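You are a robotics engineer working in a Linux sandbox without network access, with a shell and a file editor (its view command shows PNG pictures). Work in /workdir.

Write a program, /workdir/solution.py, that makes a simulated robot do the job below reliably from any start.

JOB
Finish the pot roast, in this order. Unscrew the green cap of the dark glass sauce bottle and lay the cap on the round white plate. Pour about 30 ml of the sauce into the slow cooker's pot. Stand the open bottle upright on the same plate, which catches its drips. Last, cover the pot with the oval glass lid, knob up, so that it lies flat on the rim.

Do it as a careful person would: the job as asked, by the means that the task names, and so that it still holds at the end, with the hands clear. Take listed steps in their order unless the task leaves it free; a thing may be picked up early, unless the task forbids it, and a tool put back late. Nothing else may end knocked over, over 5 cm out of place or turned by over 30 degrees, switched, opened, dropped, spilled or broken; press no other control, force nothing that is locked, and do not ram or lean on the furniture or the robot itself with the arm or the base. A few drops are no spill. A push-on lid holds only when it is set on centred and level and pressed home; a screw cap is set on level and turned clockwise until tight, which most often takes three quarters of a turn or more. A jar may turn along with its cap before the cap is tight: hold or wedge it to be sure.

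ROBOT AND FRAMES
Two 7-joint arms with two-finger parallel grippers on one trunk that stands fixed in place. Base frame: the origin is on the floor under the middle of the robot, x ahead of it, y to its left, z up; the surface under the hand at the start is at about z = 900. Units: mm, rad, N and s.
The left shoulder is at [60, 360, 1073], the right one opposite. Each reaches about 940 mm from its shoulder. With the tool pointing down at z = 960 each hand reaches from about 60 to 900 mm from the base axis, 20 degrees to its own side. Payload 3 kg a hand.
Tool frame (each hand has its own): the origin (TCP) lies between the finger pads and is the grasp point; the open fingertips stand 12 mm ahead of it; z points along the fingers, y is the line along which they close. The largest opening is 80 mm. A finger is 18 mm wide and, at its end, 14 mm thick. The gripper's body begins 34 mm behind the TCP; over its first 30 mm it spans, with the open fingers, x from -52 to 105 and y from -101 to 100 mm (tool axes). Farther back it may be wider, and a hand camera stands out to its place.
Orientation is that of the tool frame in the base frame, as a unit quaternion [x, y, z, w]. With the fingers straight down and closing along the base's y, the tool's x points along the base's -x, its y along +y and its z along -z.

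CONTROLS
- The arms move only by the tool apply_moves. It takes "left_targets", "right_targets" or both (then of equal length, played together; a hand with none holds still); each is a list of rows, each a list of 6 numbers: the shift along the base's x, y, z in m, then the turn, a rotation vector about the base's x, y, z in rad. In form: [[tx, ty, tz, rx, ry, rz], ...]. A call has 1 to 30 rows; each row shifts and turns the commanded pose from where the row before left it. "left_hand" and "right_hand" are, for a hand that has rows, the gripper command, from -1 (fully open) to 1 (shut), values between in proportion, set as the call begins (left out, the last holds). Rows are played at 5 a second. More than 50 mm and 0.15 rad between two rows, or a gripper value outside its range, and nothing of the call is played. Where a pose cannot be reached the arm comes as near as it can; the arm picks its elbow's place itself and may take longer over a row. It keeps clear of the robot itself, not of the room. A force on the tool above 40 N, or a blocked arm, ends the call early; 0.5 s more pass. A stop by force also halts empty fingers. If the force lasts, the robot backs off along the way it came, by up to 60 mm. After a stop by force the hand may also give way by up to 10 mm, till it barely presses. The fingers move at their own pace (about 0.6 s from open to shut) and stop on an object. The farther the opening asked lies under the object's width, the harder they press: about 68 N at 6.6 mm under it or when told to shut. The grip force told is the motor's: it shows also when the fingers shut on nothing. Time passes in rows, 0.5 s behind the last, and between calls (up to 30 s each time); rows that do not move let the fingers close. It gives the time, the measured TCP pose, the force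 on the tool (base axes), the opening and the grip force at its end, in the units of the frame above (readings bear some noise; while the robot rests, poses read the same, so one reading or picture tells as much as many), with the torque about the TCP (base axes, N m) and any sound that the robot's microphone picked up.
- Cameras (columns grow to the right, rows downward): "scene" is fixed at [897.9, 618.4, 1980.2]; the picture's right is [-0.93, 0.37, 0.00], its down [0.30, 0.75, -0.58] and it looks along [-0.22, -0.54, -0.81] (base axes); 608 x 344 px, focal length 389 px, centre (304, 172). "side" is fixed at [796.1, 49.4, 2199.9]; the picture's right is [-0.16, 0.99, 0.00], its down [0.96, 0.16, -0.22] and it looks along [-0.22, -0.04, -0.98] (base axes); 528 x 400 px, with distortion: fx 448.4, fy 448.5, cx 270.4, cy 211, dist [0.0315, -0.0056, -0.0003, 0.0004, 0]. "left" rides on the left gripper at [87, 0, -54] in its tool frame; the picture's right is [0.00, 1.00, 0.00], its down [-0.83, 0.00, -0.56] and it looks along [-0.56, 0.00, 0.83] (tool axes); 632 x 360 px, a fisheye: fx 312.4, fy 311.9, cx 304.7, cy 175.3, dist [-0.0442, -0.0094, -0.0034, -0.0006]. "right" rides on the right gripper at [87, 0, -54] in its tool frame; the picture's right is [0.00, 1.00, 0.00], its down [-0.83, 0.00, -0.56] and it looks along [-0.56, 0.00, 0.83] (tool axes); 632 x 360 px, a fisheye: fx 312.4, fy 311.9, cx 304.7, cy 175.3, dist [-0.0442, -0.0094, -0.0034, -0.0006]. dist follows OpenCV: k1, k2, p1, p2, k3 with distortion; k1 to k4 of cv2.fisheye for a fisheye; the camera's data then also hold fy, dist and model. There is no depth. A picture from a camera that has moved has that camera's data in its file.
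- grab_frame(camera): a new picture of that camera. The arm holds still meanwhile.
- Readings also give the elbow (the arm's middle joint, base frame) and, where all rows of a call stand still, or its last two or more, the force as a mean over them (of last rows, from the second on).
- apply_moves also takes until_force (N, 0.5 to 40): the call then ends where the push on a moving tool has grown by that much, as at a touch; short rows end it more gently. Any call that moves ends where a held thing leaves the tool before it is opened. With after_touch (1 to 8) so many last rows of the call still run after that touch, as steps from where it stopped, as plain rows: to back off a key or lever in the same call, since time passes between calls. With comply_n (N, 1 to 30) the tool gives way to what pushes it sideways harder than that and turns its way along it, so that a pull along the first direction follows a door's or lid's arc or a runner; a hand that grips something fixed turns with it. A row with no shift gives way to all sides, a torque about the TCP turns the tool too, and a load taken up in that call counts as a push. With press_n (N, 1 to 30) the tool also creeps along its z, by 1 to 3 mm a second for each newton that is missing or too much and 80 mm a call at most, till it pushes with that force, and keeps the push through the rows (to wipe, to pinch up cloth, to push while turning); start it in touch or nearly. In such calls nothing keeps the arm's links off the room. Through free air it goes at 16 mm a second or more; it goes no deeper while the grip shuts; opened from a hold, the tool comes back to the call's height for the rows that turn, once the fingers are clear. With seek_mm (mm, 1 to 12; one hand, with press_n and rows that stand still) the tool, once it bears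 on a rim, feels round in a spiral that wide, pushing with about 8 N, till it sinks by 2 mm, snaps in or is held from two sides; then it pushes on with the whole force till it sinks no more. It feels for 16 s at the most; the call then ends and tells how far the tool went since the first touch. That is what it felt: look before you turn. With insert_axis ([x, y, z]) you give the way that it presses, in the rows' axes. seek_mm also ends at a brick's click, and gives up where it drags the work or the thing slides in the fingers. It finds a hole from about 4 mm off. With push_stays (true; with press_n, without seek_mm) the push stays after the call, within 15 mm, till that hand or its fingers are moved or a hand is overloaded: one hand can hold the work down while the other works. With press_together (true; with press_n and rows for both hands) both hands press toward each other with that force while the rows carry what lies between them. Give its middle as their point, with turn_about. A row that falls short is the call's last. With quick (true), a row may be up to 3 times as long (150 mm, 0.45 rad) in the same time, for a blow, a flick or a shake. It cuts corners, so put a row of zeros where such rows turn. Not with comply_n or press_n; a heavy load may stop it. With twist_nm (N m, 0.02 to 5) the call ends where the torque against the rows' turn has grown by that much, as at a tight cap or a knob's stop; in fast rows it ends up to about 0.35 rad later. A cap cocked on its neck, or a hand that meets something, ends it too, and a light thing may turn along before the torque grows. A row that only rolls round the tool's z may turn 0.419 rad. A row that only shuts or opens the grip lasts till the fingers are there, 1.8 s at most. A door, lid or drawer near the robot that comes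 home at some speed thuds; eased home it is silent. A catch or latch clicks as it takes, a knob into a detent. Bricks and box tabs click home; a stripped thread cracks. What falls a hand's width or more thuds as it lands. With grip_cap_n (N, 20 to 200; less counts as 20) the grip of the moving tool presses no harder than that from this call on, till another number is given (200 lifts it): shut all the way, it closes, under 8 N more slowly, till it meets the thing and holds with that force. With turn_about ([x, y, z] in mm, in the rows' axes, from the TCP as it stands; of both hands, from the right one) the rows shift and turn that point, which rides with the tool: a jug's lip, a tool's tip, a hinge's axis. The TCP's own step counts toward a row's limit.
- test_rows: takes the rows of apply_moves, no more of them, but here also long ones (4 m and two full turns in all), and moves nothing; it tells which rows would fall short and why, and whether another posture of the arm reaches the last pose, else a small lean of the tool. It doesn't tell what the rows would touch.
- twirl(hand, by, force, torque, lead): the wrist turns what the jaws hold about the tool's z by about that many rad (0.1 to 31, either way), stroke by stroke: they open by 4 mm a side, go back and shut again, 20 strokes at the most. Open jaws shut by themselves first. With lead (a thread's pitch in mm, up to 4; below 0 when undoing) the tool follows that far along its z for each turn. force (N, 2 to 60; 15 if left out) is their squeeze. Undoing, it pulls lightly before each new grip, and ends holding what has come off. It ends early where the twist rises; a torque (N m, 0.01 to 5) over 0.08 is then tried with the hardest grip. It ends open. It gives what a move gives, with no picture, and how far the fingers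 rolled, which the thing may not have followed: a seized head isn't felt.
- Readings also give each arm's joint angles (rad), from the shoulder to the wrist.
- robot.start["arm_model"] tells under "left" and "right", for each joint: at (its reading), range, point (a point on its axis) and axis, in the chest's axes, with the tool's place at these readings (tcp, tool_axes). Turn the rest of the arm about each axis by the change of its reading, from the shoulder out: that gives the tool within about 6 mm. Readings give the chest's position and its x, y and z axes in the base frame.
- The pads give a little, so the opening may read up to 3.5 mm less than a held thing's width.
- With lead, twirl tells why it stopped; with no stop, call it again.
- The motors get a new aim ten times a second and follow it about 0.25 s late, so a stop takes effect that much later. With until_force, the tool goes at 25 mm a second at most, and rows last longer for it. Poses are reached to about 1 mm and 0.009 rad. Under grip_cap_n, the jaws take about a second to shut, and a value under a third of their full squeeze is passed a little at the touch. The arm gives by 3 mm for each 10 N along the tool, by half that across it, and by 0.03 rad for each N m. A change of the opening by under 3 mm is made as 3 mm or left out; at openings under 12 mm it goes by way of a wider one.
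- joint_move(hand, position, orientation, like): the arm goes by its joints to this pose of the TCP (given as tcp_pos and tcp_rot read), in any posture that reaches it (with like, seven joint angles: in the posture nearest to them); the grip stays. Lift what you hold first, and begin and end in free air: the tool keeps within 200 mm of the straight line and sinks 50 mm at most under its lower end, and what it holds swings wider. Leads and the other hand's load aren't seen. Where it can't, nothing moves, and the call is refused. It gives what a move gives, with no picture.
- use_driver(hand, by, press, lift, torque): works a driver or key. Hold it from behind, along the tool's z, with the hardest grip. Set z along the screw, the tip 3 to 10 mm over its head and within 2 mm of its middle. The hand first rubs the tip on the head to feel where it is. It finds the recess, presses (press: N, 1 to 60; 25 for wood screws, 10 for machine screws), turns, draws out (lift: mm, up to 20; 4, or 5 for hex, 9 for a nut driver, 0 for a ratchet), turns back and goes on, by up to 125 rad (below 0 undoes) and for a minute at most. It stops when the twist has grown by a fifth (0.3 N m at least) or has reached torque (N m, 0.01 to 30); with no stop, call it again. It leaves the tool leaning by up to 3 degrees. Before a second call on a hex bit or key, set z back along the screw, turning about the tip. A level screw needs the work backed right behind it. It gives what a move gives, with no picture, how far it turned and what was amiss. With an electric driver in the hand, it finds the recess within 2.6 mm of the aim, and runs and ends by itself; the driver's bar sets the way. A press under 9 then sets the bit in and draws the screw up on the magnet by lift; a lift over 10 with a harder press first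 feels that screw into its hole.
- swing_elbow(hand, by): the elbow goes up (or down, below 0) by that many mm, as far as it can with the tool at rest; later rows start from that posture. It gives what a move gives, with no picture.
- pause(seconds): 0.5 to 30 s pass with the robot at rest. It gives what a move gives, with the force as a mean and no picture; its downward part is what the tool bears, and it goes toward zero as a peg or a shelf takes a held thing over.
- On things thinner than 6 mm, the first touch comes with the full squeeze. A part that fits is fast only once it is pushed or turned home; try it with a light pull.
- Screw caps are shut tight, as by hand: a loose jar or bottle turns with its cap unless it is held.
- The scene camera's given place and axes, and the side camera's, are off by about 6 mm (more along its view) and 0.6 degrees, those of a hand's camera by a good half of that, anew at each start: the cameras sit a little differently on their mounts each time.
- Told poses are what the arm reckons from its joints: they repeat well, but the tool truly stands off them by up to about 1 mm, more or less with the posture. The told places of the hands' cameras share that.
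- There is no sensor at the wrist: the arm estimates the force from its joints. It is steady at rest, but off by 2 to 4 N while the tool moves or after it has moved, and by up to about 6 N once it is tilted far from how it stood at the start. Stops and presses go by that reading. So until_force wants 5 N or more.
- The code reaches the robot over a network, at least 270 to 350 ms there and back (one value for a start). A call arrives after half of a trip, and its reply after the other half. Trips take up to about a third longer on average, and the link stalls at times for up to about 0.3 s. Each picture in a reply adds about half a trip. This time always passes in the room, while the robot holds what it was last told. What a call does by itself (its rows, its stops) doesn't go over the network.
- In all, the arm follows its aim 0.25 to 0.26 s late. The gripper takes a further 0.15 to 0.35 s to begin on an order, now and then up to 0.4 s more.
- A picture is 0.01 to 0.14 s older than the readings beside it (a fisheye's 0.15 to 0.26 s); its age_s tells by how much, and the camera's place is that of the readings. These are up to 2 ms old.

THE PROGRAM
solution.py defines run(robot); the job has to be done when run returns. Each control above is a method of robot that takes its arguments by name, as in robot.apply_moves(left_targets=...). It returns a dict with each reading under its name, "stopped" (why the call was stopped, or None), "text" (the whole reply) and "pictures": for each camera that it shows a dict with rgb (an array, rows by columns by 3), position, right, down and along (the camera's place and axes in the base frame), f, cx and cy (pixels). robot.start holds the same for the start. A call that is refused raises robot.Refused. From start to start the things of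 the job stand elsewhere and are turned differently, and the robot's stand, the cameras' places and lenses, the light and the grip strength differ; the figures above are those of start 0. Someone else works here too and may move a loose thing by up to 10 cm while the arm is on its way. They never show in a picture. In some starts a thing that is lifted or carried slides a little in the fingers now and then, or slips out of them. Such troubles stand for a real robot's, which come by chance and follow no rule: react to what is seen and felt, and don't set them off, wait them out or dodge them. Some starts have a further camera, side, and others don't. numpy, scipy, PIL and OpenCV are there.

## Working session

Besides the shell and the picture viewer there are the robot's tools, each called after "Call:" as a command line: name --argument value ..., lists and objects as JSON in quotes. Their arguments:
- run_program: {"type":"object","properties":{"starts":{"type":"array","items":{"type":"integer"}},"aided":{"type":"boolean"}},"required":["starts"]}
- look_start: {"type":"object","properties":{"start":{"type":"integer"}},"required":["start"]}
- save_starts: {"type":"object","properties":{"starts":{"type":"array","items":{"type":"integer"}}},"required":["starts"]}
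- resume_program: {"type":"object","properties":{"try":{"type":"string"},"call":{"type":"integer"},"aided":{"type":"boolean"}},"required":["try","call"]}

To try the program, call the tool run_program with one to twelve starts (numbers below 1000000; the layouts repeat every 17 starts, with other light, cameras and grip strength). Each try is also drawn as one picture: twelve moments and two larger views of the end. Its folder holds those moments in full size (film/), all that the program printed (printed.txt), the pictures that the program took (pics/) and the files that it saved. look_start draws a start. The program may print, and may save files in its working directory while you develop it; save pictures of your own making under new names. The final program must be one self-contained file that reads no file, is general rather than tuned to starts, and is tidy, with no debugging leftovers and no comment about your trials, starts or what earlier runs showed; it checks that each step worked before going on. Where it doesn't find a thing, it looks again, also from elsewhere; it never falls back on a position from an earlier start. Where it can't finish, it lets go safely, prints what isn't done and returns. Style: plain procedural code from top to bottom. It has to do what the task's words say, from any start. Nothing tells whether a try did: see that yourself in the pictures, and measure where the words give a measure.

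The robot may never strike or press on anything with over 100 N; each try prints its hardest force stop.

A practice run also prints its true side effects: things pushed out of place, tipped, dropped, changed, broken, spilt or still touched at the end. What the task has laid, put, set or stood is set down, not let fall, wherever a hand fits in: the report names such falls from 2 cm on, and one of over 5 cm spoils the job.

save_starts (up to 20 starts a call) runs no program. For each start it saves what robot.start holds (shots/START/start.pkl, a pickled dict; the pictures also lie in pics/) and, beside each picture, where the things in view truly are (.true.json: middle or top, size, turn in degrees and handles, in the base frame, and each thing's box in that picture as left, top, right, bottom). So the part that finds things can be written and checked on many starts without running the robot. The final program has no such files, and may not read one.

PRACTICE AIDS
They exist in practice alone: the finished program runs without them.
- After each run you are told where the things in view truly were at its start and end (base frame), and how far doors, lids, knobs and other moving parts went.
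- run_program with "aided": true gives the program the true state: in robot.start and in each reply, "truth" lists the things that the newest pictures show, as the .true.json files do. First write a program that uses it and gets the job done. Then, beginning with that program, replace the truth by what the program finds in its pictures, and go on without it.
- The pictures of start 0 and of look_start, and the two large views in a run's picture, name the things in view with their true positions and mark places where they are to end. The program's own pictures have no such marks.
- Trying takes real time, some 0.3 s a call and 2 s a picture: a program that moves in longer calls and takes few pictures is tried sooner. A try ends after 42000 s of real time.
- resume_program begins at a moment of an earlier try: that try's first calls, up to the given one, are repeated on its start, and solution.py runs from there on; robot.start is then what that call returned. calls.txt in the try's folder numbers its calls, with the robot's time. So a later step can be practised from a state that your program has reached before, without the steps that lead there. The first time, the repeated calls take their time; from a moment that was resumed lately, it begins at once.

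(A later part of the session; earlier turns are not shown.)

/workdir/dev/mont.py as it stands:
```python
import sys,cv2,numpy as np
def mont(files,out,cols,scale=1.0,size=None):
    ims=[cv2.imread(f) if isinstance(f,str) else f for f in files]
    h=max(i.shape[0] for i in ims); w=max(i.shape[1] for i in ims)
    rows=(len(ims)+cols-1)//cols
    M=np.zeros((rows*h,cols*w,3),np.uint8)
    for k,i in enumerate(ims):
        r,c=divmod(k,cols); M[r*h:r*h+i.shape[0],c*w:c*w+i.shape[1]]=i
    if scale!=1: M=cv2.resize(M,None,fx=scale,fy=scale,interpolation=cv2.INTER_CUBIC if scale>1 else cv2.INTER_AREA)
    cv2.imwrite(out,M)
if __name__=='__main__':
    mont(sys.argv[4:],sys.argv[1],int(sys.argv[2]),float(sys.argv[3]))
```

View /tmp/v/a.png

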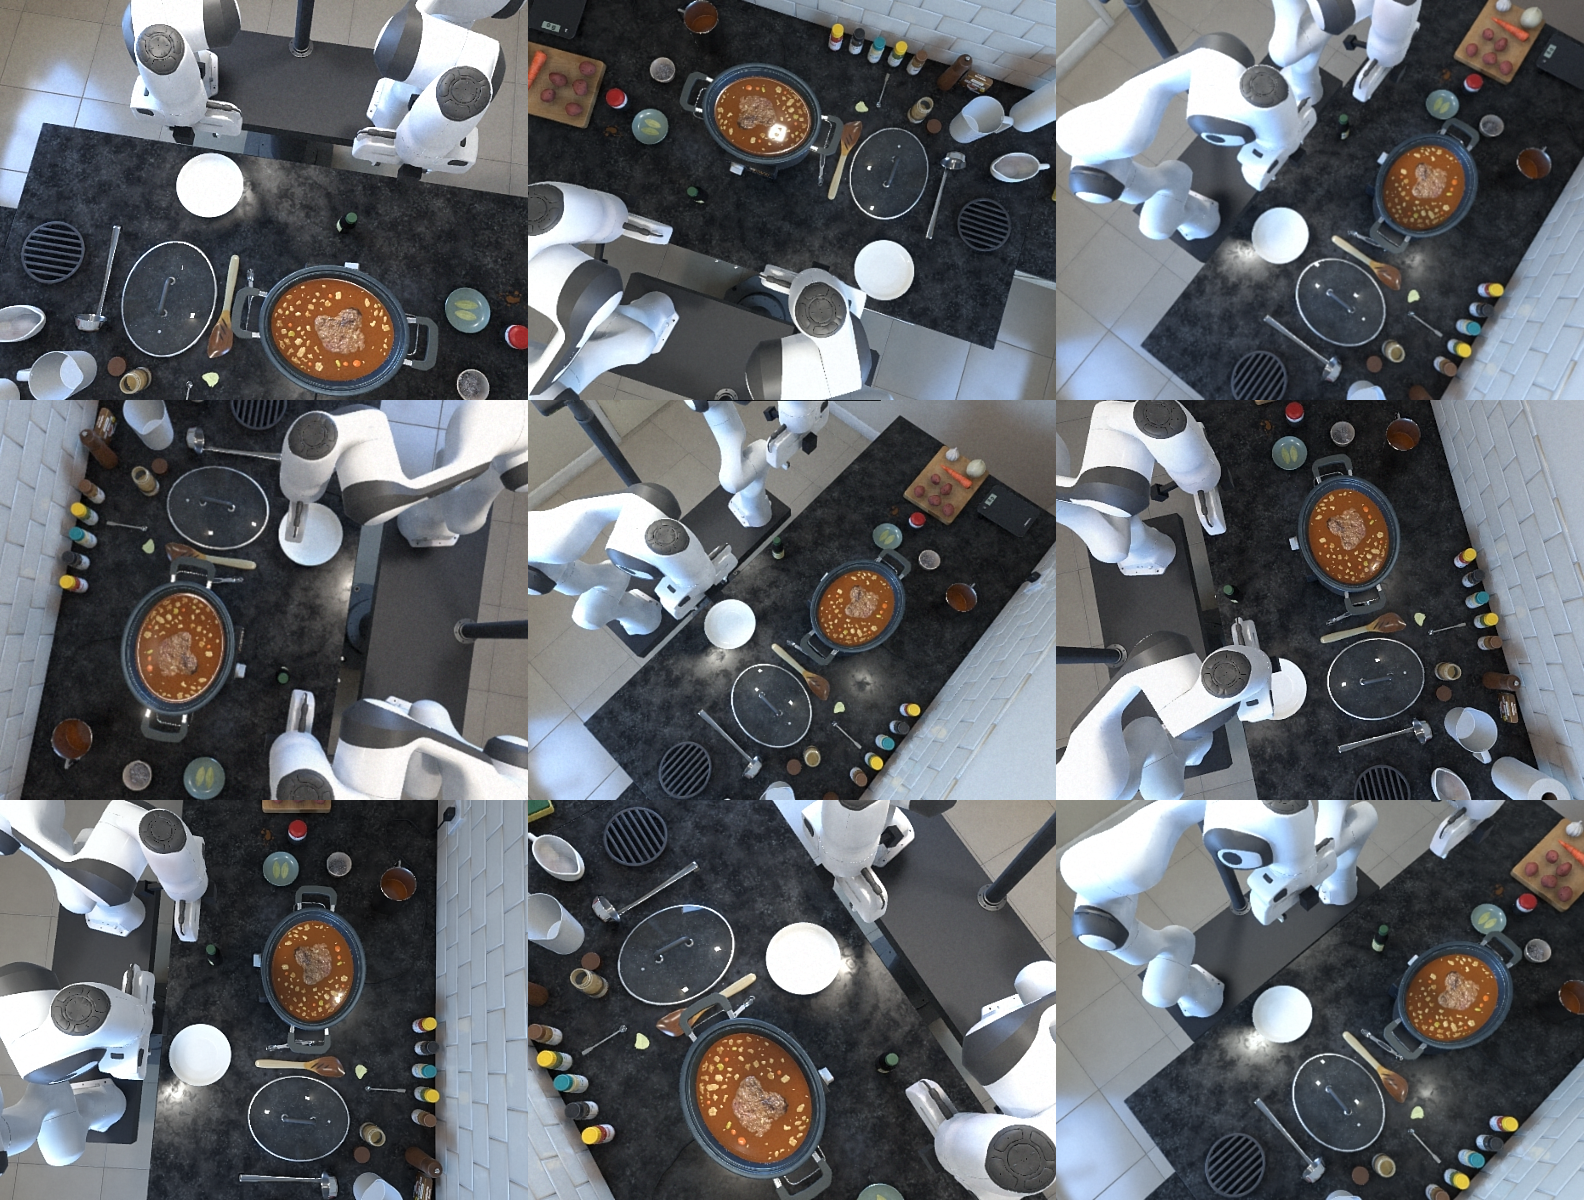

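View /tmp/v/c.png

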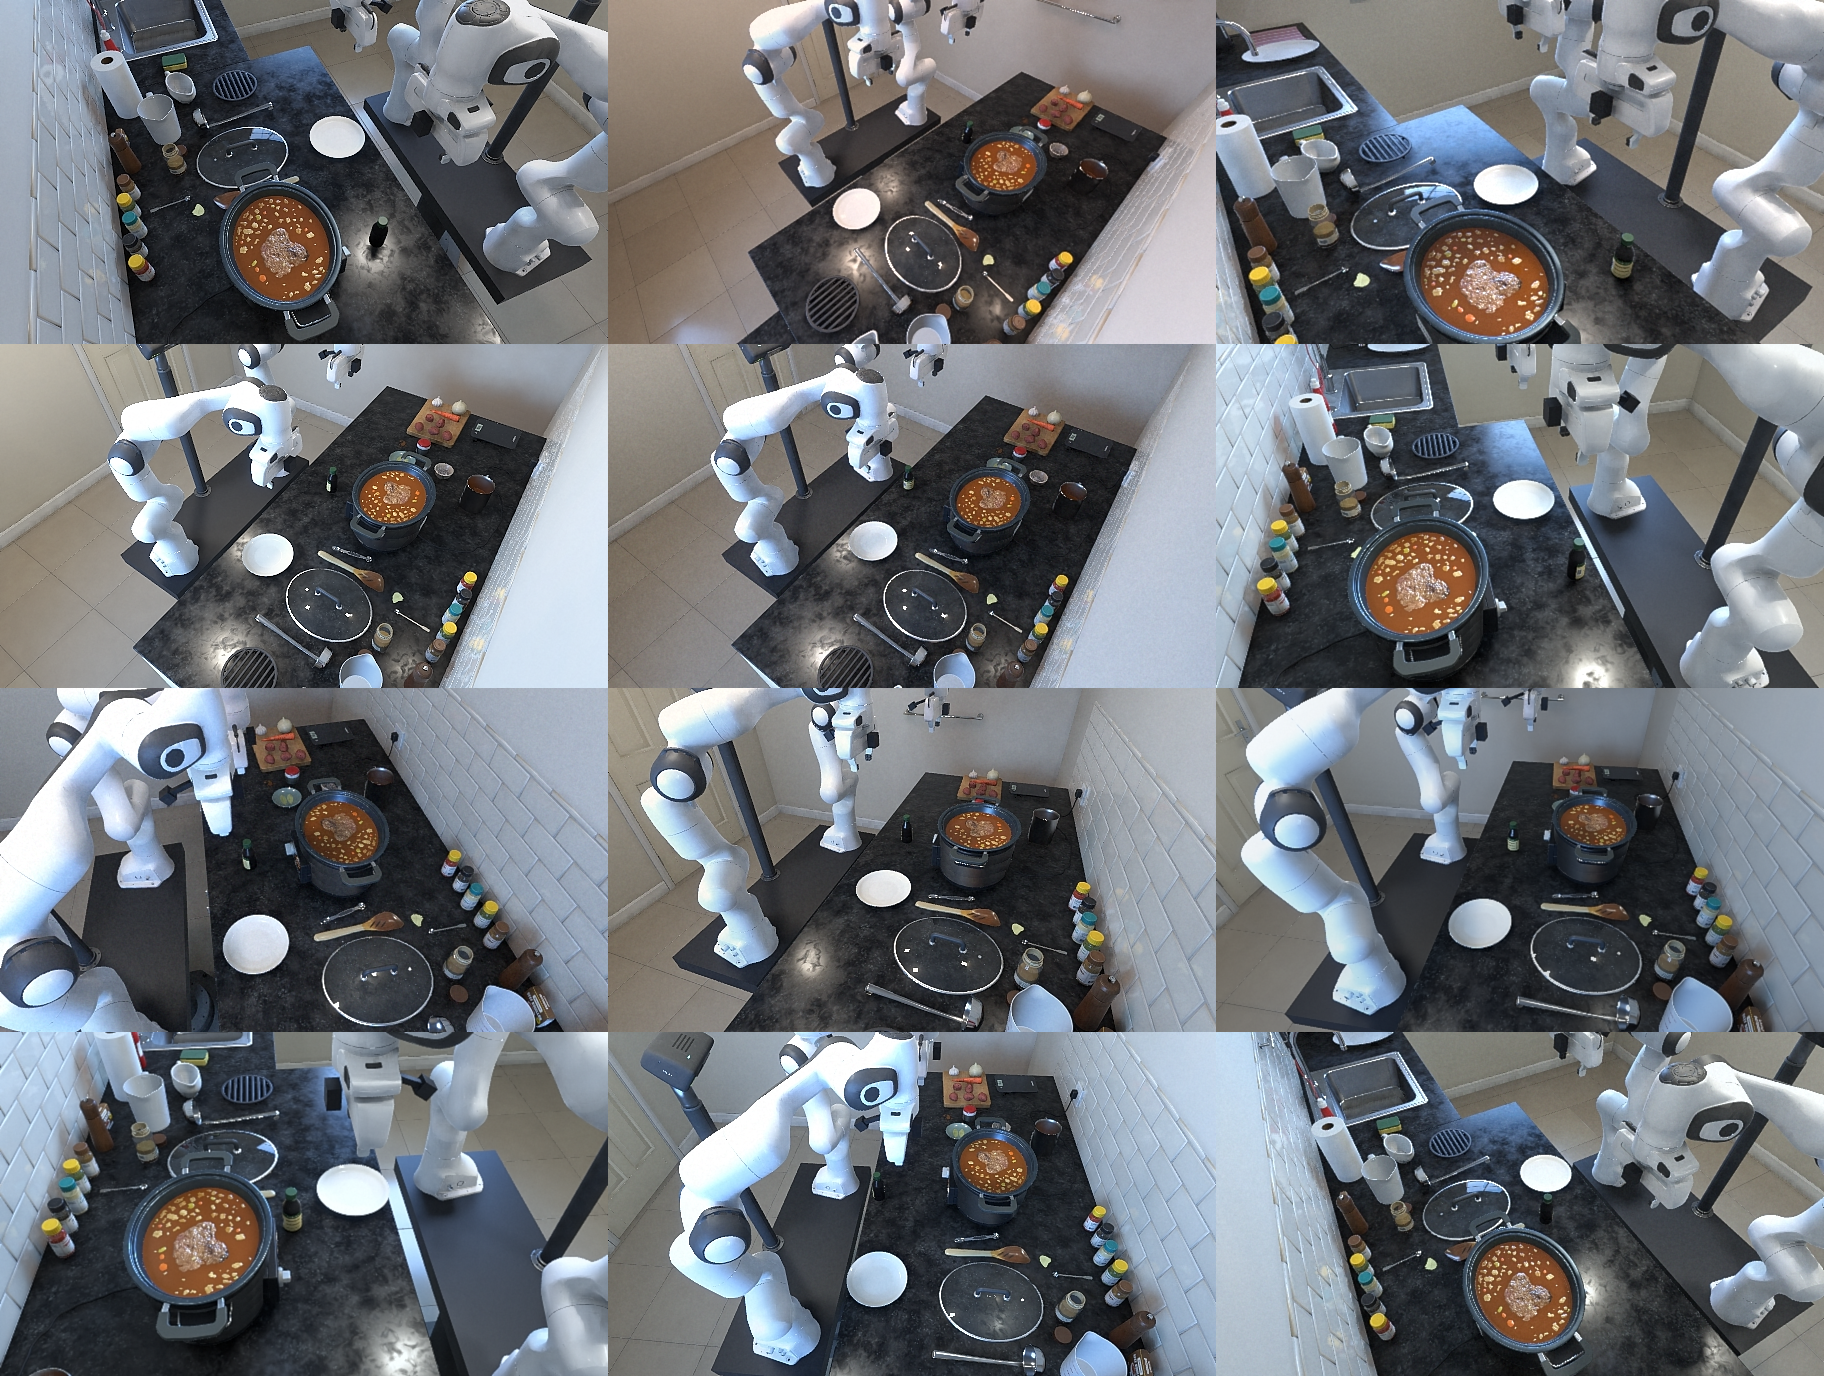

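```bash
cd /workdir; cat > dev/lib0.py <<'E'
import numpy as np, pickle, time
from scipy.spatial.transform import Rotation as Rot
S={}
def init(robot):
    S['r']=robot; S['last']=robot.start
def pose(h):
    r=S['last']; return np.array(r[h+'_tcp_pos'],float), Rot.from_quat(r[h+'_tcp_rot']).as_matrix()
def call(name,**k):
    r=getattr(S['r'],name)(**k)
    if 'left_tcp_pos' in r: S['last']=r
    return r
def frame(z,x):
    z=np.array(z,float); z/=np.linalg.norm(z); x=np.array(x,float); x=x-z*(x@z); x/=np.linalg.norm(x)
    return np.column_stack([x,np.cross(z,x),z])
def rz(a): return Rot.from_rotvec([0,0,a]).as_matrix()
DOWN=frame([0,0,-1],[-1,0,0])
def move(h,p=None,R=None,grip=None,step=40,astep=0.12,**k):
    p0,R0=pose(h)
    p=p0 if p is None else np.array(p,float); R=R0 if R is None else R
    d=p-p0; w=Rot.from_matrix(R@R0.T).as_rotvec()
    n=int(max(1,np.ceil(np.linalg.norm(d)/step),np.ceil(np.linalg.norm(w)/astep)))
    rows=[list(d/n/1000)+list(w/n)]*n
    while rows:
        a={h+'_targets':rows[:30]}; rows=rows[30:]
        if grip is not None: a[h+'_hand']=grip
        r=call('apply_moves',**a,**k)
        if r['stopped']: print('STOP',r['stopped']); break
    p1,R1=pose(h)
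    print(f"t={r['t']} {h} at {p1} err {np.round(p1-p,1)} rot {Rot.from_matrix(R1@R.T).magnitude():.3f} F {r[h+'_ft_force']} T {r[h+'_torque']} gap {r[h+'_finger_gap']} q {r[h+'_joint angles']}")
    return r
def grip(h,v,**k):
    r=call('apply_moves',**{h+'_targets':[[0]*6]*3,h+'_hand':v},**k)
    print('grip',h,r[h+'_finger_gap'],r[h+'_finger_force'],r[h+'_ft_force'])
    return r
def snap(c):
    return call('grab_frame',camera=c)
def truth(name,r=None):
    for t in (r or S['r'].start)['truth']:
        if t['name']==name: return t
E
cat > solution.py <<'E'
import sys; sys.path.insert(0,'/workdir/dev')
from lib0 import *
import os
def run(robot):
    init(robot)
    print(os.getcwd(), [m for m in dir(robot) if not m.startswith('_')])
    print(robot.start['truth'])
    b=np.array(truth('browning sauce bottle')['centre'])
    r=move('left',[b[0]-20,b[1],1120],DOWN)
    print(r['text']); print(r.keys(), r['pictures'].keys())
    r=snap('left'); print(r['text']); print(r.keys())
    l=np.array(truth('glass lid')['centre'])
    move('right',[l[0]-80,l[1],1150],DOWN)
    snap('right')
    move('right',[l[0],l[1],1040],DOWN)
    snap('right')
    snap('scene')
    r=call('pause',seconds=5); print(r['text'])
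    r=robot.test_rows(left_targets=[[0,0.2,-0.1,0,0,0],[0,0,0,1.5,0,0]]); print(r)
E
```

```text
(no output)
```

Call:
run_program --starts '[0]' --aided true

```text
start 0: the program ran to its end; ended at 15 s after 9 calls; force stops 0; side effects: none; picture: runs/002_start0/film.png
truly, at the start (base frame, mm): browning sauce bottle middle [507.0, 220.0, 963.0], turned -44.0 degrees; side plate middle [450.0, -194.0, 910.0], turned 1.0 degrees; slow cooker pot middle [800.0, 200.0, 1036.0], turned -90.0 degrees; glass lid middle [792.0, -246.0, 938.0], turned -2.0 degrees; pot rim top [800.0, 200.0, 1092.0], turned -90.0 degrees; bottle cap middle [507.0, 220.0, 1021.0], turned -44.0 degrees; onion piece middle [719.0, 204.0, 1066.0], turned -6.0 degrees; onion piece middle [724.0, 277.0, 1065.0], turned -162.0 degrees; onion piece middle [744.0, 182.0, 1066.0], turned -128.0 degrees; onion piece middle [758.0, 140.0, 1065.0], turned -114.0 degrees; heat dial middle [636.0, 245.0, 972.0], turned to -60.0 degrees (shut -60.0, open 60.0)
truly, at the end (base frame, mm): browning sauce bottle middle [507.0, 220.0, 963.0], turned -44.0 degrees; side plate middle [450.0, -194.0, 910.0], turned 1.0 degrees; slow cooker pot middle [800.0, 200.0, 1036.0], turned -90.0 degrees; glass lid middle [792.0, -246.0, 938.0], turned -2.0 degrees; pot rim top [800.0, 200.0, 1092.0], turned -90.0 degrees; bottle cap middle [507.0, 220.0, 1021.0], turned -44.0 degrees; heat dial middle [636.0, 245.0, 972.0], turned to -60.0 degrees (shut -60.0, open 60.0); wooden spoon middle [788.0, -80.0, 908.0], turned 1.0 degrees; ladle middle [765.0, -435.0, 944.0], turned 0.0 degrees; timer key middle [645.0, 181.0, 963.0], slid to -0.0 (shut 0.0, open 2.0); clear key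 middle [645.0, 142.0, 963.0], slid to -0.0 (shut 0.0, open 2.0); onion piece middle [719.0, 204.0, 1066.0], turned -6.0 degrees; roast seasoning jar middle [1015.0, -275.0, 958.0], turned -110.0 degrees; onion piece middle [724.0, 277.0, 1065.0], turned -162.0 degrees; jar cap middle [995.0, -345.0, 908.0], turned -90.0 degrees; onion piece middle [744.0, 182.0, 1066.0], turned -128.0 degrees
truly, parts that move: heat dial turns from -60 (shut) to 60 (open) degrees: -60 at the start, -60 to -60 on the way, -60 at the end; timer key slides from 0 (shut) to 2 (open) mm: -0 at the start, -0 to -0 on the way, -0 at the end; clear key slides from 0 (shut) to 2 (open) mm: -0 at the start, -0 to -0 on the way, -0 at the end
ttle', 'centre': [507.0, 220.0, 963.0], 'size': [47.0, 47.0, 126.0], 'yaw': -44.0, 'tilt': 0, 'foot_top_z': [900.0, 1026.0]}, {'name': 'side plate', 'centre': [450.0, -194.0, 910.0], 'size': [200.0, 197.0, 20.0], 'yaw': 1.0, 'tilt': 0, 'foot_top_z': [900.0, 920.0]}, {'name': 'slow cooker pot', 'centre': [800.0, 200.0, 1036.0], 'size': [492.0, 300.0, 130.0], 'yaw': -90.0, 'tilt': 0, 'foot_top_z': [971.0, 1100.0], 'handles': [[796.0, -34.0, 1096.0], [799.0, 434.0, 1096.0]]}, {'name': 'glass lid', 'centre': [792.0, -246.0, 938.0], 'size': [327.0, 267.0, 77.0], 'yaw': -2.0, 'tilt': 0, 'foot_top_z': [900.0, 977.0], 'handles': [[792.0, -246.0, 967.0]]}, {'name': 'pot rim', 'top': [800.0, 200.0, 1092.0], 'size': [332.0, 272.0], 'yaw': -90.0}, {'name': 'bottle cap', 'centre': [507.0, 220.0, 1021.0], 'size': [28.0, 28.0, 16.0], 'yaw': -44.0, 'tilt': 0, 'foot_top_z': [1013.0, 1029.0]}, {'name': 'heat dial', 'centre': [636.0, 245.0, 972.0], 'handles': [[628.0, 245.0, 972.0]], 'moves': 'turns', 'axis': [1.0, 0.0, 0.0], 'pivot': [644.0, 245.0, 972.0], 'now': -60.0, 'shut_open':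 [-60.0, 60.0]}, {'name': 'wooden spoon', 'centre': [788.0, -80.0, 908.0], 'size': [286.0, 67.0, 16.0], 'yaw': 1.0, 'tilt': 3, 'foot_top_z': [898.0, 917.0]}, {'name': 'ladle', 'centre': [765.0, -435.0, 944.0], 'size': [309.0, 82.0, 87.0], 'yaw': 0.0, 'tilt': 0, 'foot_top_z': [900.0, 987.0], 'handles': [[709.0, -434.0, 917.0]]}, {'name': 'timer key', 'centre': [645.0, 181.0, 963.0], 'handles': [[644.0, 181.0, 963.0]], 'moves': 'slides', 'axis': [1.0, 0.0, 0.0], 'now': -0.0, 'shut_open': [0.0, 2.0]}, {'name': 'clear key', 'centre': [645.0, 142.0, 963.0], 'handles': [[644.0, 142.0, 963.0]], 'moves': 'slides', 'axis': [1.0, 0.0, 0.0], 'now': -0.0, 'shut_open': [0.0, 2.0]}, {'name': 'onion piece', 'centre': [719.0, 204.0, 1066.0], 'size': [27.0, 18.0, 8.0], 'yaw': -6.0, 'tilt': 11, 'foot_top_z': [1059.0, 1072.0]}, {'name': 'roast seasoning jar', 'centre': [1015.0, -275.0, 958.0], 'size': [58.0, 58.0, 116.0], 'yaw': -110.0, 'tilt': 0, 'foot_top_z': [900.0, 1016.0]}, {'name': 'onion piece', 'centre': [724.0, 277.0, 1065.0], 'size': [31.0, 20.0, 10.0], 'yaw': -162.0, 'tilt': 3, 'foot_top_z': [1059.0, 1071.0]}, {'name': 'jar cap', 'centre': [995.0, -345.0, 908.0], 'size': [50.0, 49.0, 17.0], 'yaw': -90.0, 'tilt': 0, 'foot_top_z': [900.0, 917.0]}, {'name': 'onion piece', 'centre': [744.0, 182.0, 1066.0], 'size': [16.0, 17.0, 8.0], 'yaw': -128.0, 'tilt': 5, 'foot_top_z': [1062.0, 1071.0]}], 'pictures': {}}
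```

```bash
cd /workdir; ls -R runs/002_start0 | head -50; cut -c1-700 runs/002_start0/printed.txt; cat runs/002_start0/calls.txt | cut -c1-200
```

```text
runs/002_start0:
calls.txt
film
film.png
pics
printed.txt
solution.py

runs/002_start0/film:
00_0s.png
01_0s.png
02_5s.png
03_5s.png
04_5s.png
05_8s.png
06_8s.png
07_14s.png
08_14s.png
09_14s.png
10_15s.png
11_15s.png

runs/002_start0/pics:
000_left.json
000_left.png
000_right.json
000_right.png
000_scene.json
000_scene.png
000_side.json
000_side.png
002_left.json
002_left.png
005_right.json
005_right.png
007_right.json
007_right.png
008_scene.json
008_scene.png
/workdir/runs/002_start0 ['Refused', 'start']
[{'name': 'browning sauce bottle', 'centre': [507.0, 220.0, 963.0], 'size': [47.0, 47.0, 126.0], 'yaw': -44.0, 'tilt': 0, 'foot_top_z': [900.0, 1026.0]}, {'name': 'side plate', 'centre': [450.0, -194.0, 910.0], 'size': [200.0, 197.0, 20.0], 'yaw': 1.0, 'tilt': 0, 'foot_top_z': [900.0, 920.0]}, {'name': 'slow cooker pot', 'centre': [800.0, 200.0, 1036.0], 'size': [492.0, 300.0, 130.0], 'yaw': -90.0, 'tilt': 0, 'foot_top_z': [971.0, 1100.0], 'handles': [[796.0, -34.0, 1096.0], [799.0, 434.0, 1096.0]]}, {'name': 'glass lid', 'centre': [792.0, -246.0, 938.0], 'size': [327.0, 267.0, 77.0], 'yaw': -2.0, 'tilt': 0, 'foot_top_z': [900.0, 977.0], 'handles': [[792.0, -246.0, 967.0]]}, {'name': 'pot ri
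t=2.1 left at [ 486.3  220.1 1120.1] err [-0.7  0.1  0.1] rot 0.004 F [0.3, -0.5, 0.8] T [0.08, 0.05, 0.21] gap 80.0 q [0.15, -0.335, 0.152, 2.297, 0.054, 1.178, 0.276]
t: 2.1
left_tcp_pos: [486.3, 220.1, 1120.1]
left_tcp_rot: [-0.002, 1.0, 0.0, -0.001]
left_ft_force: [0.3, -0.5, 0.8]
left_torque: [0.08, 0.05, 0.21]
left_finger_gap: 80.0
left_finger_force: 0.0
left_joint angles: [0.15, -0.335, 0.152, 2.297, 0.054, 1.178, 0.276]
left_elbow: [31.1, 352.0, 1398.1]
right_tcp_pos: [455.3, -166.3, 1356.1]
right_tcp_rot: [0.0, 1.0, 0.0, 0.0]
right_ft_force: [-0.3, -0.1, -0.2]
right_torque: [-0.04, -0.05, -0.01]
right_finger_gap: 80.0
right_finger_force: 0.2
right_joint angles: [0.251, -0.274, 0.161, 1.621, 0.044, 1.789, 0.415]
right_elbow: [50.0, -348.9, 1399.0]
left joints allow a turn about the tool's z of: [4.887, -1.92]
chest position: [-0.2, -0.2, 1073.1]
chest axes: [[1.0, 0.0, 0.0002], [0.0, 1.0, 0.0], [-0.0002, 0.0, 1.0]]
dict_keys(['stopped', 'text', 't', 'left_tcp_pos', 'left_tcp_rot', 'left_ft_force', 'left_torque', 'left_finger_gap', 'left_finger_force', 'left_joint angles', 'left_elbow', 'right_tcp_pos', 'right_tcp_rot', 'right_ft_force', 'right_torque', 'right_finger_gap', 'right_finger_force', 'right_joint angles', 'right_elbow', "left joints allow a turn about the tool's z of", 'chest position', 'chest axes', 'truth', 'pictures']) dict_keys([])
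taken
dict_keys(['stopped', 'text', 'taken', 'truth', 'pictures'])
t=5.2 right at [ 712.5 -246.1 1150. ] err [ 0.5 -0.1  0. ] rot 0.002 F [-0.5, 0.7, 0.6] T [-0.12, -0.11, 0.08] gap 80.0 q [0.136, 0.337, 0.045, 1.412, -0.014, 1.395, 0.18]
t=7.5 right at [ 792.  -246.8 1039.8] err [ 0.  -0.8 -0.2] rot 0.002 F [0.8, 0.3, -1.0] T [-0.12, 0.07, 0.07] gap 80.0 q [0.129, 0.668, 0.037, 1.173, -0.024, 1.302, 0.164]
t: 14.4
left_tcp_pos: [486.3, 220.3, 1119.7]
left_tcp_rot: [-0.002, 1.0, 0.0, 0.0]
left_ft_force: [-1.8, 0.9, -0.3]
left_mean force: [-1.82, 0.92, -0.31]
left_torque: [-0.19, -0.2, 0.05]
left_finger_gap: 80.0
left_finger_force: 0.1
left_joint angles: [0.15, -0.337, 0.152, 2.299, 0.054, 1.176, 0.274]
left_elbow: [31.1, 352.0, 1398.1]
right_tcp_pos: [791.4, -246.6, 1039.8]
right_tcp_rot: [0.0, 1.0, 0.0, 0.0]
right_ft_force: [0.8, 0.3, 0.5]
right_mean force: [0.71, 0.25, 0.47]
right_torque: [-0.13, 0.06, 0.07]
right_finger_gap: 80.0
right_finger_force: 0.1
right_joint angles: [0.129, 0.667, 0.037, 1.176, -0.024, 1.299, 0.166]
right_elbow: [318.1, -322.8, 1269.8]
chest position: [0.0, -0.2, 1073.1]
chest axes: [[1.0, 0.0, 0.0], [0.0, 1.0, 0.0], [0.0, 0.0, 1.0]]
{'stopped': None, 'text': 'every row is in reach', 'every row is in reach': '', 'truth': [{'name': 'browning sauce bottle', 'centre': [507.0, 220.0, 963.0], 'size': [47.0, 47.0, 126.0], 'yaw': -44.0, 'tilt': 0, 'foot_top_z': [900.0, 1026.0]}, {'name': 'side plate', 'centre': [450.0, -194.0, 910.0], 'size': [200.0, 197.0, 20.0], 'yaw': 1.0, 'tilt': 0, 'foot_top_z': [900.0, 920.0]}, {'name': 'slow cooker pot', 'centre': [800.0, 200.0, 1036.0], 'size': [492.0, 300.0, 130.0], 'yaw': -90.0, 'tilt': 0, 'foot_top_z': [971.0, 1100.0], 'handles': [[796.0, -34.0, 1096.0], [799.0, 434.0, 1096.0]]}, {'name': 'glass lid', 'centre':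 [792.0, -246.0, 938.0], 'size': [327.0, 267.0, 77.0], 'yaw': -2.0, 'tilt'
1 2.1 s apply_moves
2 2.5 s grab_frame
3 5.2 s apply_moves
4 5.6 s grab_frame
5 7.5 s apply_moves
6 7.9 s grab_frame
7 8.4 s grab_frame
8 14.4 s pause
9 14.8 s test_rows
```

```bash
cd /workdir; P=runs/002_start0/pics; python3 dev/mont.py /tmp/v/a.png 2 1.3 $P/002_left.png $P/005_right.png $P/007_right.png $P/008_scene.png
```

```text
(no output)
```

View /tmp/v/a.png

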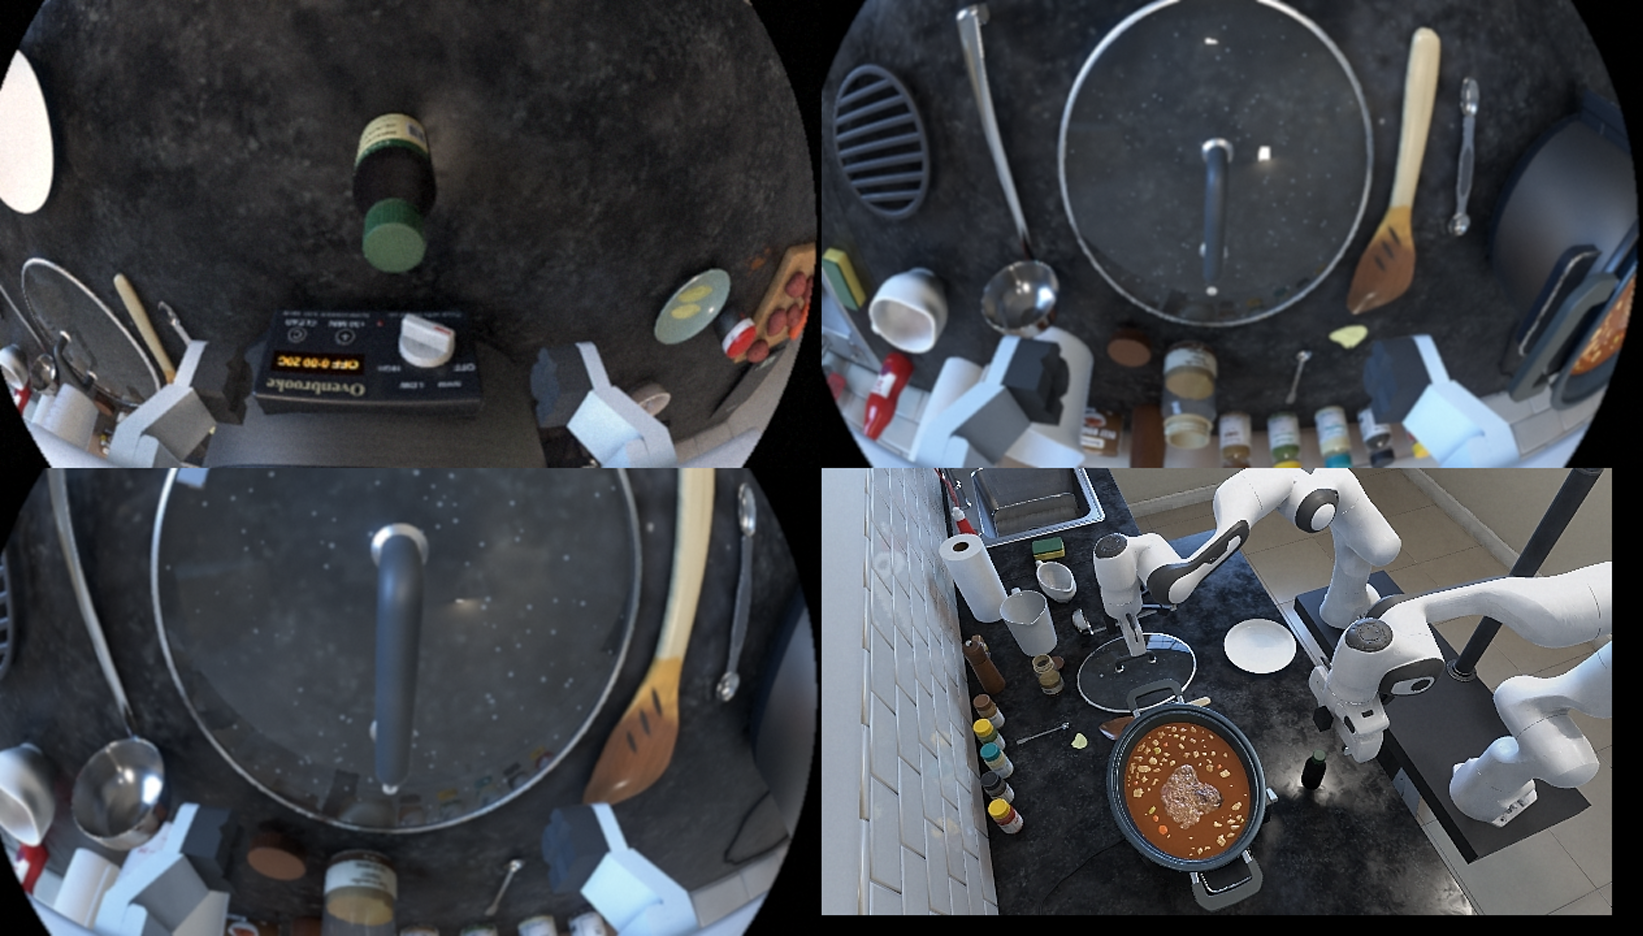

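```bash
cd /workdir
cat > dev/kin.py <<'E'
import numpy as np, pickle
from scipy.spatial.transform import Rotation as Rot
from scipy.optimize import least_squares
D=pickle.load(open('/workdir/shots/0/start.pkl','rb'))
AM=D['arm_model']; CH=np.array([0,0,1073.])
def rot(a,t):
    K=np.array([[0,-a[2],a[1]],[a[2],0,-a[0]],[-a[1],a[0],0]])
    return np.eye(3)+np.sin(t)*K+(1-np.cos(t))*K@K
def fk(h,q):
    m=AM[h]; R=np.eye(3); t=np.zeros(3); pts=[]; axs=[]
    for i in range(7):
        a=np.array(m['axis'][i]); a=a/np.linalg.norm(a); p=np.array(m['point'][i])
        pts.append(R@p+t+CH); axs.append(R@a)
        Ri=rot(a,q[i]-m['at'][i]); ti=p-Ri@p
        t=R@ti+t; R=R@Ri
    return R@np.array(m['tcp'])+t+CH, R@np.array(m['tool_axes']).T, np.array(pts), np.array(axs)
def ik(h,p,R,q0,it=60,margin=0.05):
    lim=np.array(AM[h]['range']); q=np.array(q0,float)
    for k in range(it):
        pp,RR,pts,axs=fk(h,q)
        e=np.r_[(p-pp)/300,Rot.from_matrix(R@RR.T).as_rotvec()]
        if np.linalg.norm(e)<1e-3: return q,True
        J=np.vstack([np.cross(axs,pp-pts).T/300,axs.T])
        free=np.ones(7,bool)
        for _ in range(3):
            Jf=J*free
            dq=Jf.T@np.linalg.solve(Jf@Jf.T+1e-3*np.eye(6),e)
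            dq*=min(1,0.3/max(1e-9,np.abs(dq).max()))
            bad=((q+dq<lim[:,0]+margin)|(q+dq>lim[:,1]-margin))&free
            if not bad.any(): break
            free&=~bad
        q=np.clip(q+dq,lim[:,0]+margin,lim[:,1]-margin)
    return q,False
def frame(z,x):
    z=np.array(z,float); z/=np.linalg.norm(z); x=np.array(x,float); x=x-z*(x@z); x/=np.linalg.norm(x)
    return np.column_stack([x,np.cross(z,x),z])
def side(az,pitch,up=1):
    az,pitch=np.radians([az,pitch])
    return frame([np.cos(az)*np.cos(pitch),np.sin(az)*np.cos(pitch),-np.sin(pitch)],[0,0,up])
def marg(h,q):
    lim=np.array(AM[h]['range']); return np.minimum(q-lim[:,0],lim[:,1]-q)
def best(h,p,R,n=30,seed=0):
    rng=np.random.default_rng(seed); lim=np.array(AM[h]['range']); out=[]
    for k in range(n):
        q0=np.array(AM[h]['at'])+rng.normal(0,0.9,7)*(k>0); q0=np.clip(q0,lim[:,0]+.1,lim[:,1]-.1)
        q,ok=ik(h,np.array(p,float),R,q0)
        if ok:
            pts=fk(h,q)[2]
            if pts[3][2]>1100: out.append((marg(h,q).min(),q,pts))
    out.sort(key=lambda a:-a[0]); return out
E
cat > /tmp/t.py <<'E'
import sys; sys.path.insert(0,'/workdir/dev')
from kin import *
np.set_printoptions(precision=2,suppress=True,linewidth=160)
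print(fk('left',[0.15, -0.335, 0.152, 2.297, 0.054, 1.178, 0.276])[:3])
for up in (1,-1):
  for p in ([507,220,960],[274,157,960],[450,0,960],[450,-100,1000],[470,-374,970],[323,-209,970]):
    for az in (-30,-60,-90,-120):
        o=best('left',p,side(az,0,up),n=12)
        print(up,p,az, (round(o[0][0],2),o[0][1],o[0][2][3].round(),o[0][2][4].round()) if o else None)
E
python3 /tmp/t.py
```

```text
(array([ 486.68,  219.67, 1119.69]), array([[-1., -0., -0.],
       [-0.,  1.,  0.],
       [ 0.,  0., -1.]]), array([[  60.  ,  360.  , 1073.  ],
       [  60.  ,  360.  , 1073.  ],
       [ -42.72,  375.48, 1371.39],
       [  31.58,  351.7 , 1398.29],
       [ 402.23,  243.3 , 1326.77],
       [ 402.23,  243.3 , 1326.77],
       [ 486.77,  219.54, 1219.69]]))
1 [507, 220, 960] -30 (np.float64(0.2), array([ 1.65, -0.36, -1.6 ,  2.84,  2.65,  1.15, -0.18]), array([ 151.,  466., 1368.]), array([ 336.,  337., 1047.]))
1 [507, 220, 960] -60 (np.float64(0.35), array([-0.59,  0.12,  0.51,  2.69,  1.97,  1.38,  0.29]), array([ 174.,  389., 1378.]), array([ 382.,  387., 1044.]))
1 [507, 220, 960] -90 (np.float64(0.65), array([ 0.72,  0.48, -0.91,  2.38,  1.61,  1.96,  0.43]), array([ 247.,  283., 1329.]), array([ 470.,  427., 1040.]))
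1 [507, 220, 960] -120 (np.float64(1.05), array([ 0.25,  0.57, -0.41,  1.99,  1.13,  2.07,  0.44]), array([ 295.,  333., 1298.]), array([ 578.,  418., 1040.]))
1 [274, 157, 960] -30 None
1 [274, 157, 960] -60 None
1 [274, 157, 960] -90 None
1 [274, 157, 960] -120 (np.float64(0.27), array([ 0.49,  0.06, -0.45,  2.77,  1.12,  1.74,  0.27]), array([ 159.,  348., 1384.]), array([ 357.,  348., 1045.]))
1 [450, 0, 960] -30 (np.float64(0.17), array([-1.03, -0.34,  1.95,  2.65, -2.7 ,  1.11,  0.14]), array([  56.,  205., 1360.]), array([ 265.,   93., 1047.]))
1 [450, 0, 960] -60 (np.float64(0.29), array([-0.64,  0.36,  1.18,  2.63,  2.57,  1.08, -0.09]), array([ 219.,  383., 1358.]), array([ 353.,  183., 1048.]))
1 [450, 0, 960] -90 (np.float64(0.58), array([-0.43,  0.37,  0.84,  2.46,  1.83,  1.18,  0.32]), array([ 237.,  373., 1347.]), array([ 422.,  207., 1044.]))
1 [450, 0, 960] -120 (np.float64(0.89), array([ 0.83,  0.51, -0.53,  2.14,  1.55,  1.87,  0.52]), array([ 238.,  228., 1313.]), array([ 516.,  201., 1036.]))
1 [450, -100, 1000] -30 (np.float64(0.22), array([ 0.39,  0.2 ,  0.59,  2.44, -2.64,  1.14, -0.35]), array([ 162.,  268., 1369.]), array([ 286.,   29., 1083.]))
1 [450, -100, 1000] -60 (np.float64(0.07), array([-0.43,  0.45,  1.21,  2.42,  2.79,  0.92, -0.22]), array([ 241.,  357., 1345.]), array([ 363.,   89., 1086.]))
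1 [450, -100, 1000] -90 (np.float64(0.74), array([-0.32,  0.44,  0.99,  2.3 ,  1.97,  0.97,  0.34]), array([ 249.,  350., 1339.]), array([ 420.,  107., 1083.]))
1 [450, -100, 1000] -120 (np.float64(1.01), array([ 0.66,  0.46, -0.16,  2.03,  1.61,  1.63,  0.66]), array([ 236.,  240., 1321.]), array([ 506.,  106., 1069.]))
1 [470, -374, 970] -30 (np.float64(0.42), array([ 0.9 ,  0.87,  0.35,  1.44, -2.44,  1.02, -0.74]), array([ 219.,  114., 1217.]), array([ 320., -219., 1035.]))
1 [470, -374, 970] -60 None
1 [470, -374, 970] -90 (np.float64(0.78), array([0.59, 0.93, 0.54, 1.38, 2.09, 0.67, 0.43]), array([ 281.,  160., 1206.]), array([ 433., -167., 1050.]))
1 [470, -374, 970] -120 (np.float64(0.66), array([0.84, 1.07, 0.03, 1.06, 1.73, 1.28, 0.98]), array([ 270.,  123., 1152.]), array([ 510., -158., 1019.]))
1 [323, -209, 970] -30 (np.float64(0.47), array([ 0.6 ,  0.46,  0.76,  2.31, -2.4 ,  1.42, -0.56]), array([ 187.,  204., 1330.]), array([ 167.,  -65., 1045.]))
1 [323, -209, 970] -60 None
1 [323, -209, 970] -90 (np.float64(0.5), array([-0.04,  0.61,  1.04,  2.27,  2.36,  0.85, -0.04]), array([ 277.,  296., 1309.]), array([ 326.,   -2., 1058.]))
1 [323, -209, 970] -120 (np.float64(0.94), array([0.22, 0.56, 0.68, 2.1 , 1.65, 1.13, 0.51]), array([ 266.,  260., 1306.]), array([ 389.,   -8., 1047.]))
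-1 [507, 220, 960] -30 (np.float64(0.09), array([ 0.03, -0.02,  0.14,  2.87,  2.77,  1.29, -3.03]), array([ 135.,  346., 1391.]), array([ 323.,  315., 1047.]))
-1 [507, 220, 960] -60 (np.float64(0.36), array([-1.18,  0.24,  1.08,  2.68,  1.91,  1.25, -2.9 ]), array([ 170.,  436., 1371.]), array([ 385.,  388., 1045.]))
-1 [507, 220, 960] -90 (np.float64(0.65), array([ 0.65,  0.45, -0.83,  2.38,  1.59,  1.92, -2.71]), array([ 245.,  296., 1334.]), array([ 470.,  427., 1040.]))
-1 [507, 220, 960] -120 (np.float64(1.02), array([-0.13,  0.53,  0.02,  2.01,  1.02,  1.91, -2.63]), array([ 288.,  389., 1305.]), array([ 573.,  421., 1037.]))
-1 [274, 157, 960] -30 None
-1 [274, 157, 960] -60 None
-1 [274, 157, 960] -90 (np.float64(0.05), array([ 1.75, -1.32, -2.28,  2.73, -2.49, -0.53,  0.3 ]), array([ 179.,  663., 1100.]), array([300., 364., 876.]))
-1 [274, 157, 960] -120 (np.float64(0.28), array([-1.76, -0.24,  1.83,  2.76,  1.19,  1.92, -2.94]), array([ 157.,  281., 1375.]), array([ 362.,  345., 1046.]))
-1 [450, 0, 960] -30 (np.float64(0.05), array([-2.79, -0.12, -2.65,  2.68, -2.81,  1.25, -3.31]), array([ 151.,  285., 1378.]), array([ 278.,  116., 1047.]))
-1 [450, 0, 960] -60 (np.float64(0.26), array([-0.43,  0.23,  0.99,  2.64,  2.61,  1.16, -3.13]), array([ 195.,  346., 1370.]), array([ 345.,  179., 1048.]))
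-1 [450, 0, 960] -90 (np.float64(0.58), array([-0.64,  0.5 ,  1.06,  2.45,  1.76,  1.05, -2.85]), array([ 253.,  413., 1331.]), array([ 424.,  207., 1044.]))
-1 [450, 0, 960] -120 (np.float64(0.89), array([ 0.9 ,  0.54, -0.61,  2.14,  1.58,  1.91, -2.62]), array([ 234.,  217., 1310.]), array([ 515.,  201., 1036.]))
-1 [450, -100, 1000] -30 None
-1 [450, -100, 1000] -60 (np.float64(0.07), array([-0.39,  0.41,  1.18,  2.42,  2.8 ,  0.93, -3.33]), array([ 233.,  349., 1350.]), array([ 360.,   87., 1086.]))
-1 [450, -100, 1000] -90 (np.float64(0.74), array([-0.36,  0.47,  1.04,  2.3 ,  1.96,  0.94, -2.81]), array([ 255.,  358., 1335.]), array([ 421.,  107., 1083.]))
-1 [450, -100, 1000] -120 (np.float64(1.01), array([ 0.67,  0.46, -0.17,  2.03,  1.61,  1.63, -2.48]), array([ 236.,  239., 1321.]), array([ 506.,  106., 1069.]))
-1 [470, -374, 970] -30 None
-1 [470, -374, 970] -60 None
-1 [470, -374, 970] -90 (np.float64(0.72), array([ 0.47,  1.01,  0.74,  1.37,  1.98,  0.57, -2.77]), array([ 302.,  174., 1191.]), array([ 438., -167., 1052.]))
-1 [470, -374, 970] -120 (np.float64(0.66), array([ 0.84,  1.07,  0.03,  1.06,  1.73,  1.28, -2.16]), array([ 270.,  123., 1152.]), array([ 510., -158., 1019.]))
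-1 [323, -209, 970] -30 None
-1 [323, -209, 970] -60 None
-1 [323, -209, 970] -90 (np.float64(0.5), array([ 0.  ,  0.57,  1.  ,  2.27,  2.37,  0.87, -3.15]), array([ 268.,  290., 1315.]), array([ 324.,   -2., 1058.]))
-1 [323, -209, 970] -120 (np.float64(0.94), array([ 0.05,  0.66,  0.88,  2.1 ,  1.56,  1.01, -2.63]), array([ 292.,  285., 1290.]), array([ 389.,   -8., 1047.]))
```

```bash
cd /workdir; cat >> dev/lib0.py <<'E'
def side(az,pitch=0,up=1):
    az,pitch=np.radians([az,pitch])
    return frame([np.cos(az)*np.cos(pitch),np.sin(az)*np.cos(pitch),-np.sin(pitch)],[0,0,up])
CAMP=np.array([87.,0,-54]); CAMR=np.array([[0,1,0],[-0.8272,0,-0.5619],[-0.5619,0,0.8272]]).T
def look(eye,at,down):
    eye=np.array(eye,float); a=np.array(at,float)-eye; a/=np.linalg.norm(a)
    d=np.array(down,float); d=d-a*(a@d); d/=np.linalg.norm(d)
    C=np.column_stack([np.cross(d,a),d,a]); R=C@CAMR.T
    u,_,v=np.linalg.svd(R); R=u@v
    return eye-R@CAMP,R
def jmove(h,p,R,like=None):
    k=dict(hand=h,position=[float(v) for v in p],orientation=[float(v) for v in Rot.from_matrix(R).as_quat()])
    if like is not None: k['like']=list(map(float,like))
    r=call('joint_move',**k); print('jmove',r['t'],r['stopped'],r[h+'_tcp_pos'],r[h+'_joint angles']); return r
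E
cat > solution.py <<'E'
import sys; sys.path.insert(0,'/workdir/dev')
from lib0 import *
def run(robot):
    init(robot)
    b=np.array(truth('bottle cap')['centre'])
    move('left',[420,330,1200],DOWN)
    jmove('left',[420,250,1150],side(-90),like=[-0.43,0.37,0.84,2.2,1.83,1.18,0.32])
    # right camera looks at the left hand
    p,R=look([420,60,1230],[420,300,1170],[0,0,-1]); print(p,R)
    jmove('right',p,R); snap('right'); snap('scene'); snap('side')
    p,R=look([480,170,1400],[420,300,1170],[-1,0,0]);
    move('right',[450,0,1400]); 
    move('right',[500,100,1400],rz(np.pi/2)@DOWN); snap('right')
    move('right',[450,-200,1300],DOWN)
    move('left',[440,310,1050],side(-60)); snap('left')
    move('left',[440,336,965],side(-60)); snap('left'); snap('scene')
    move('left',[b[0]-25,b[1]+43,965],side(-60)); snap('left'); snap('scene')
E
```

```text
(no output)
```

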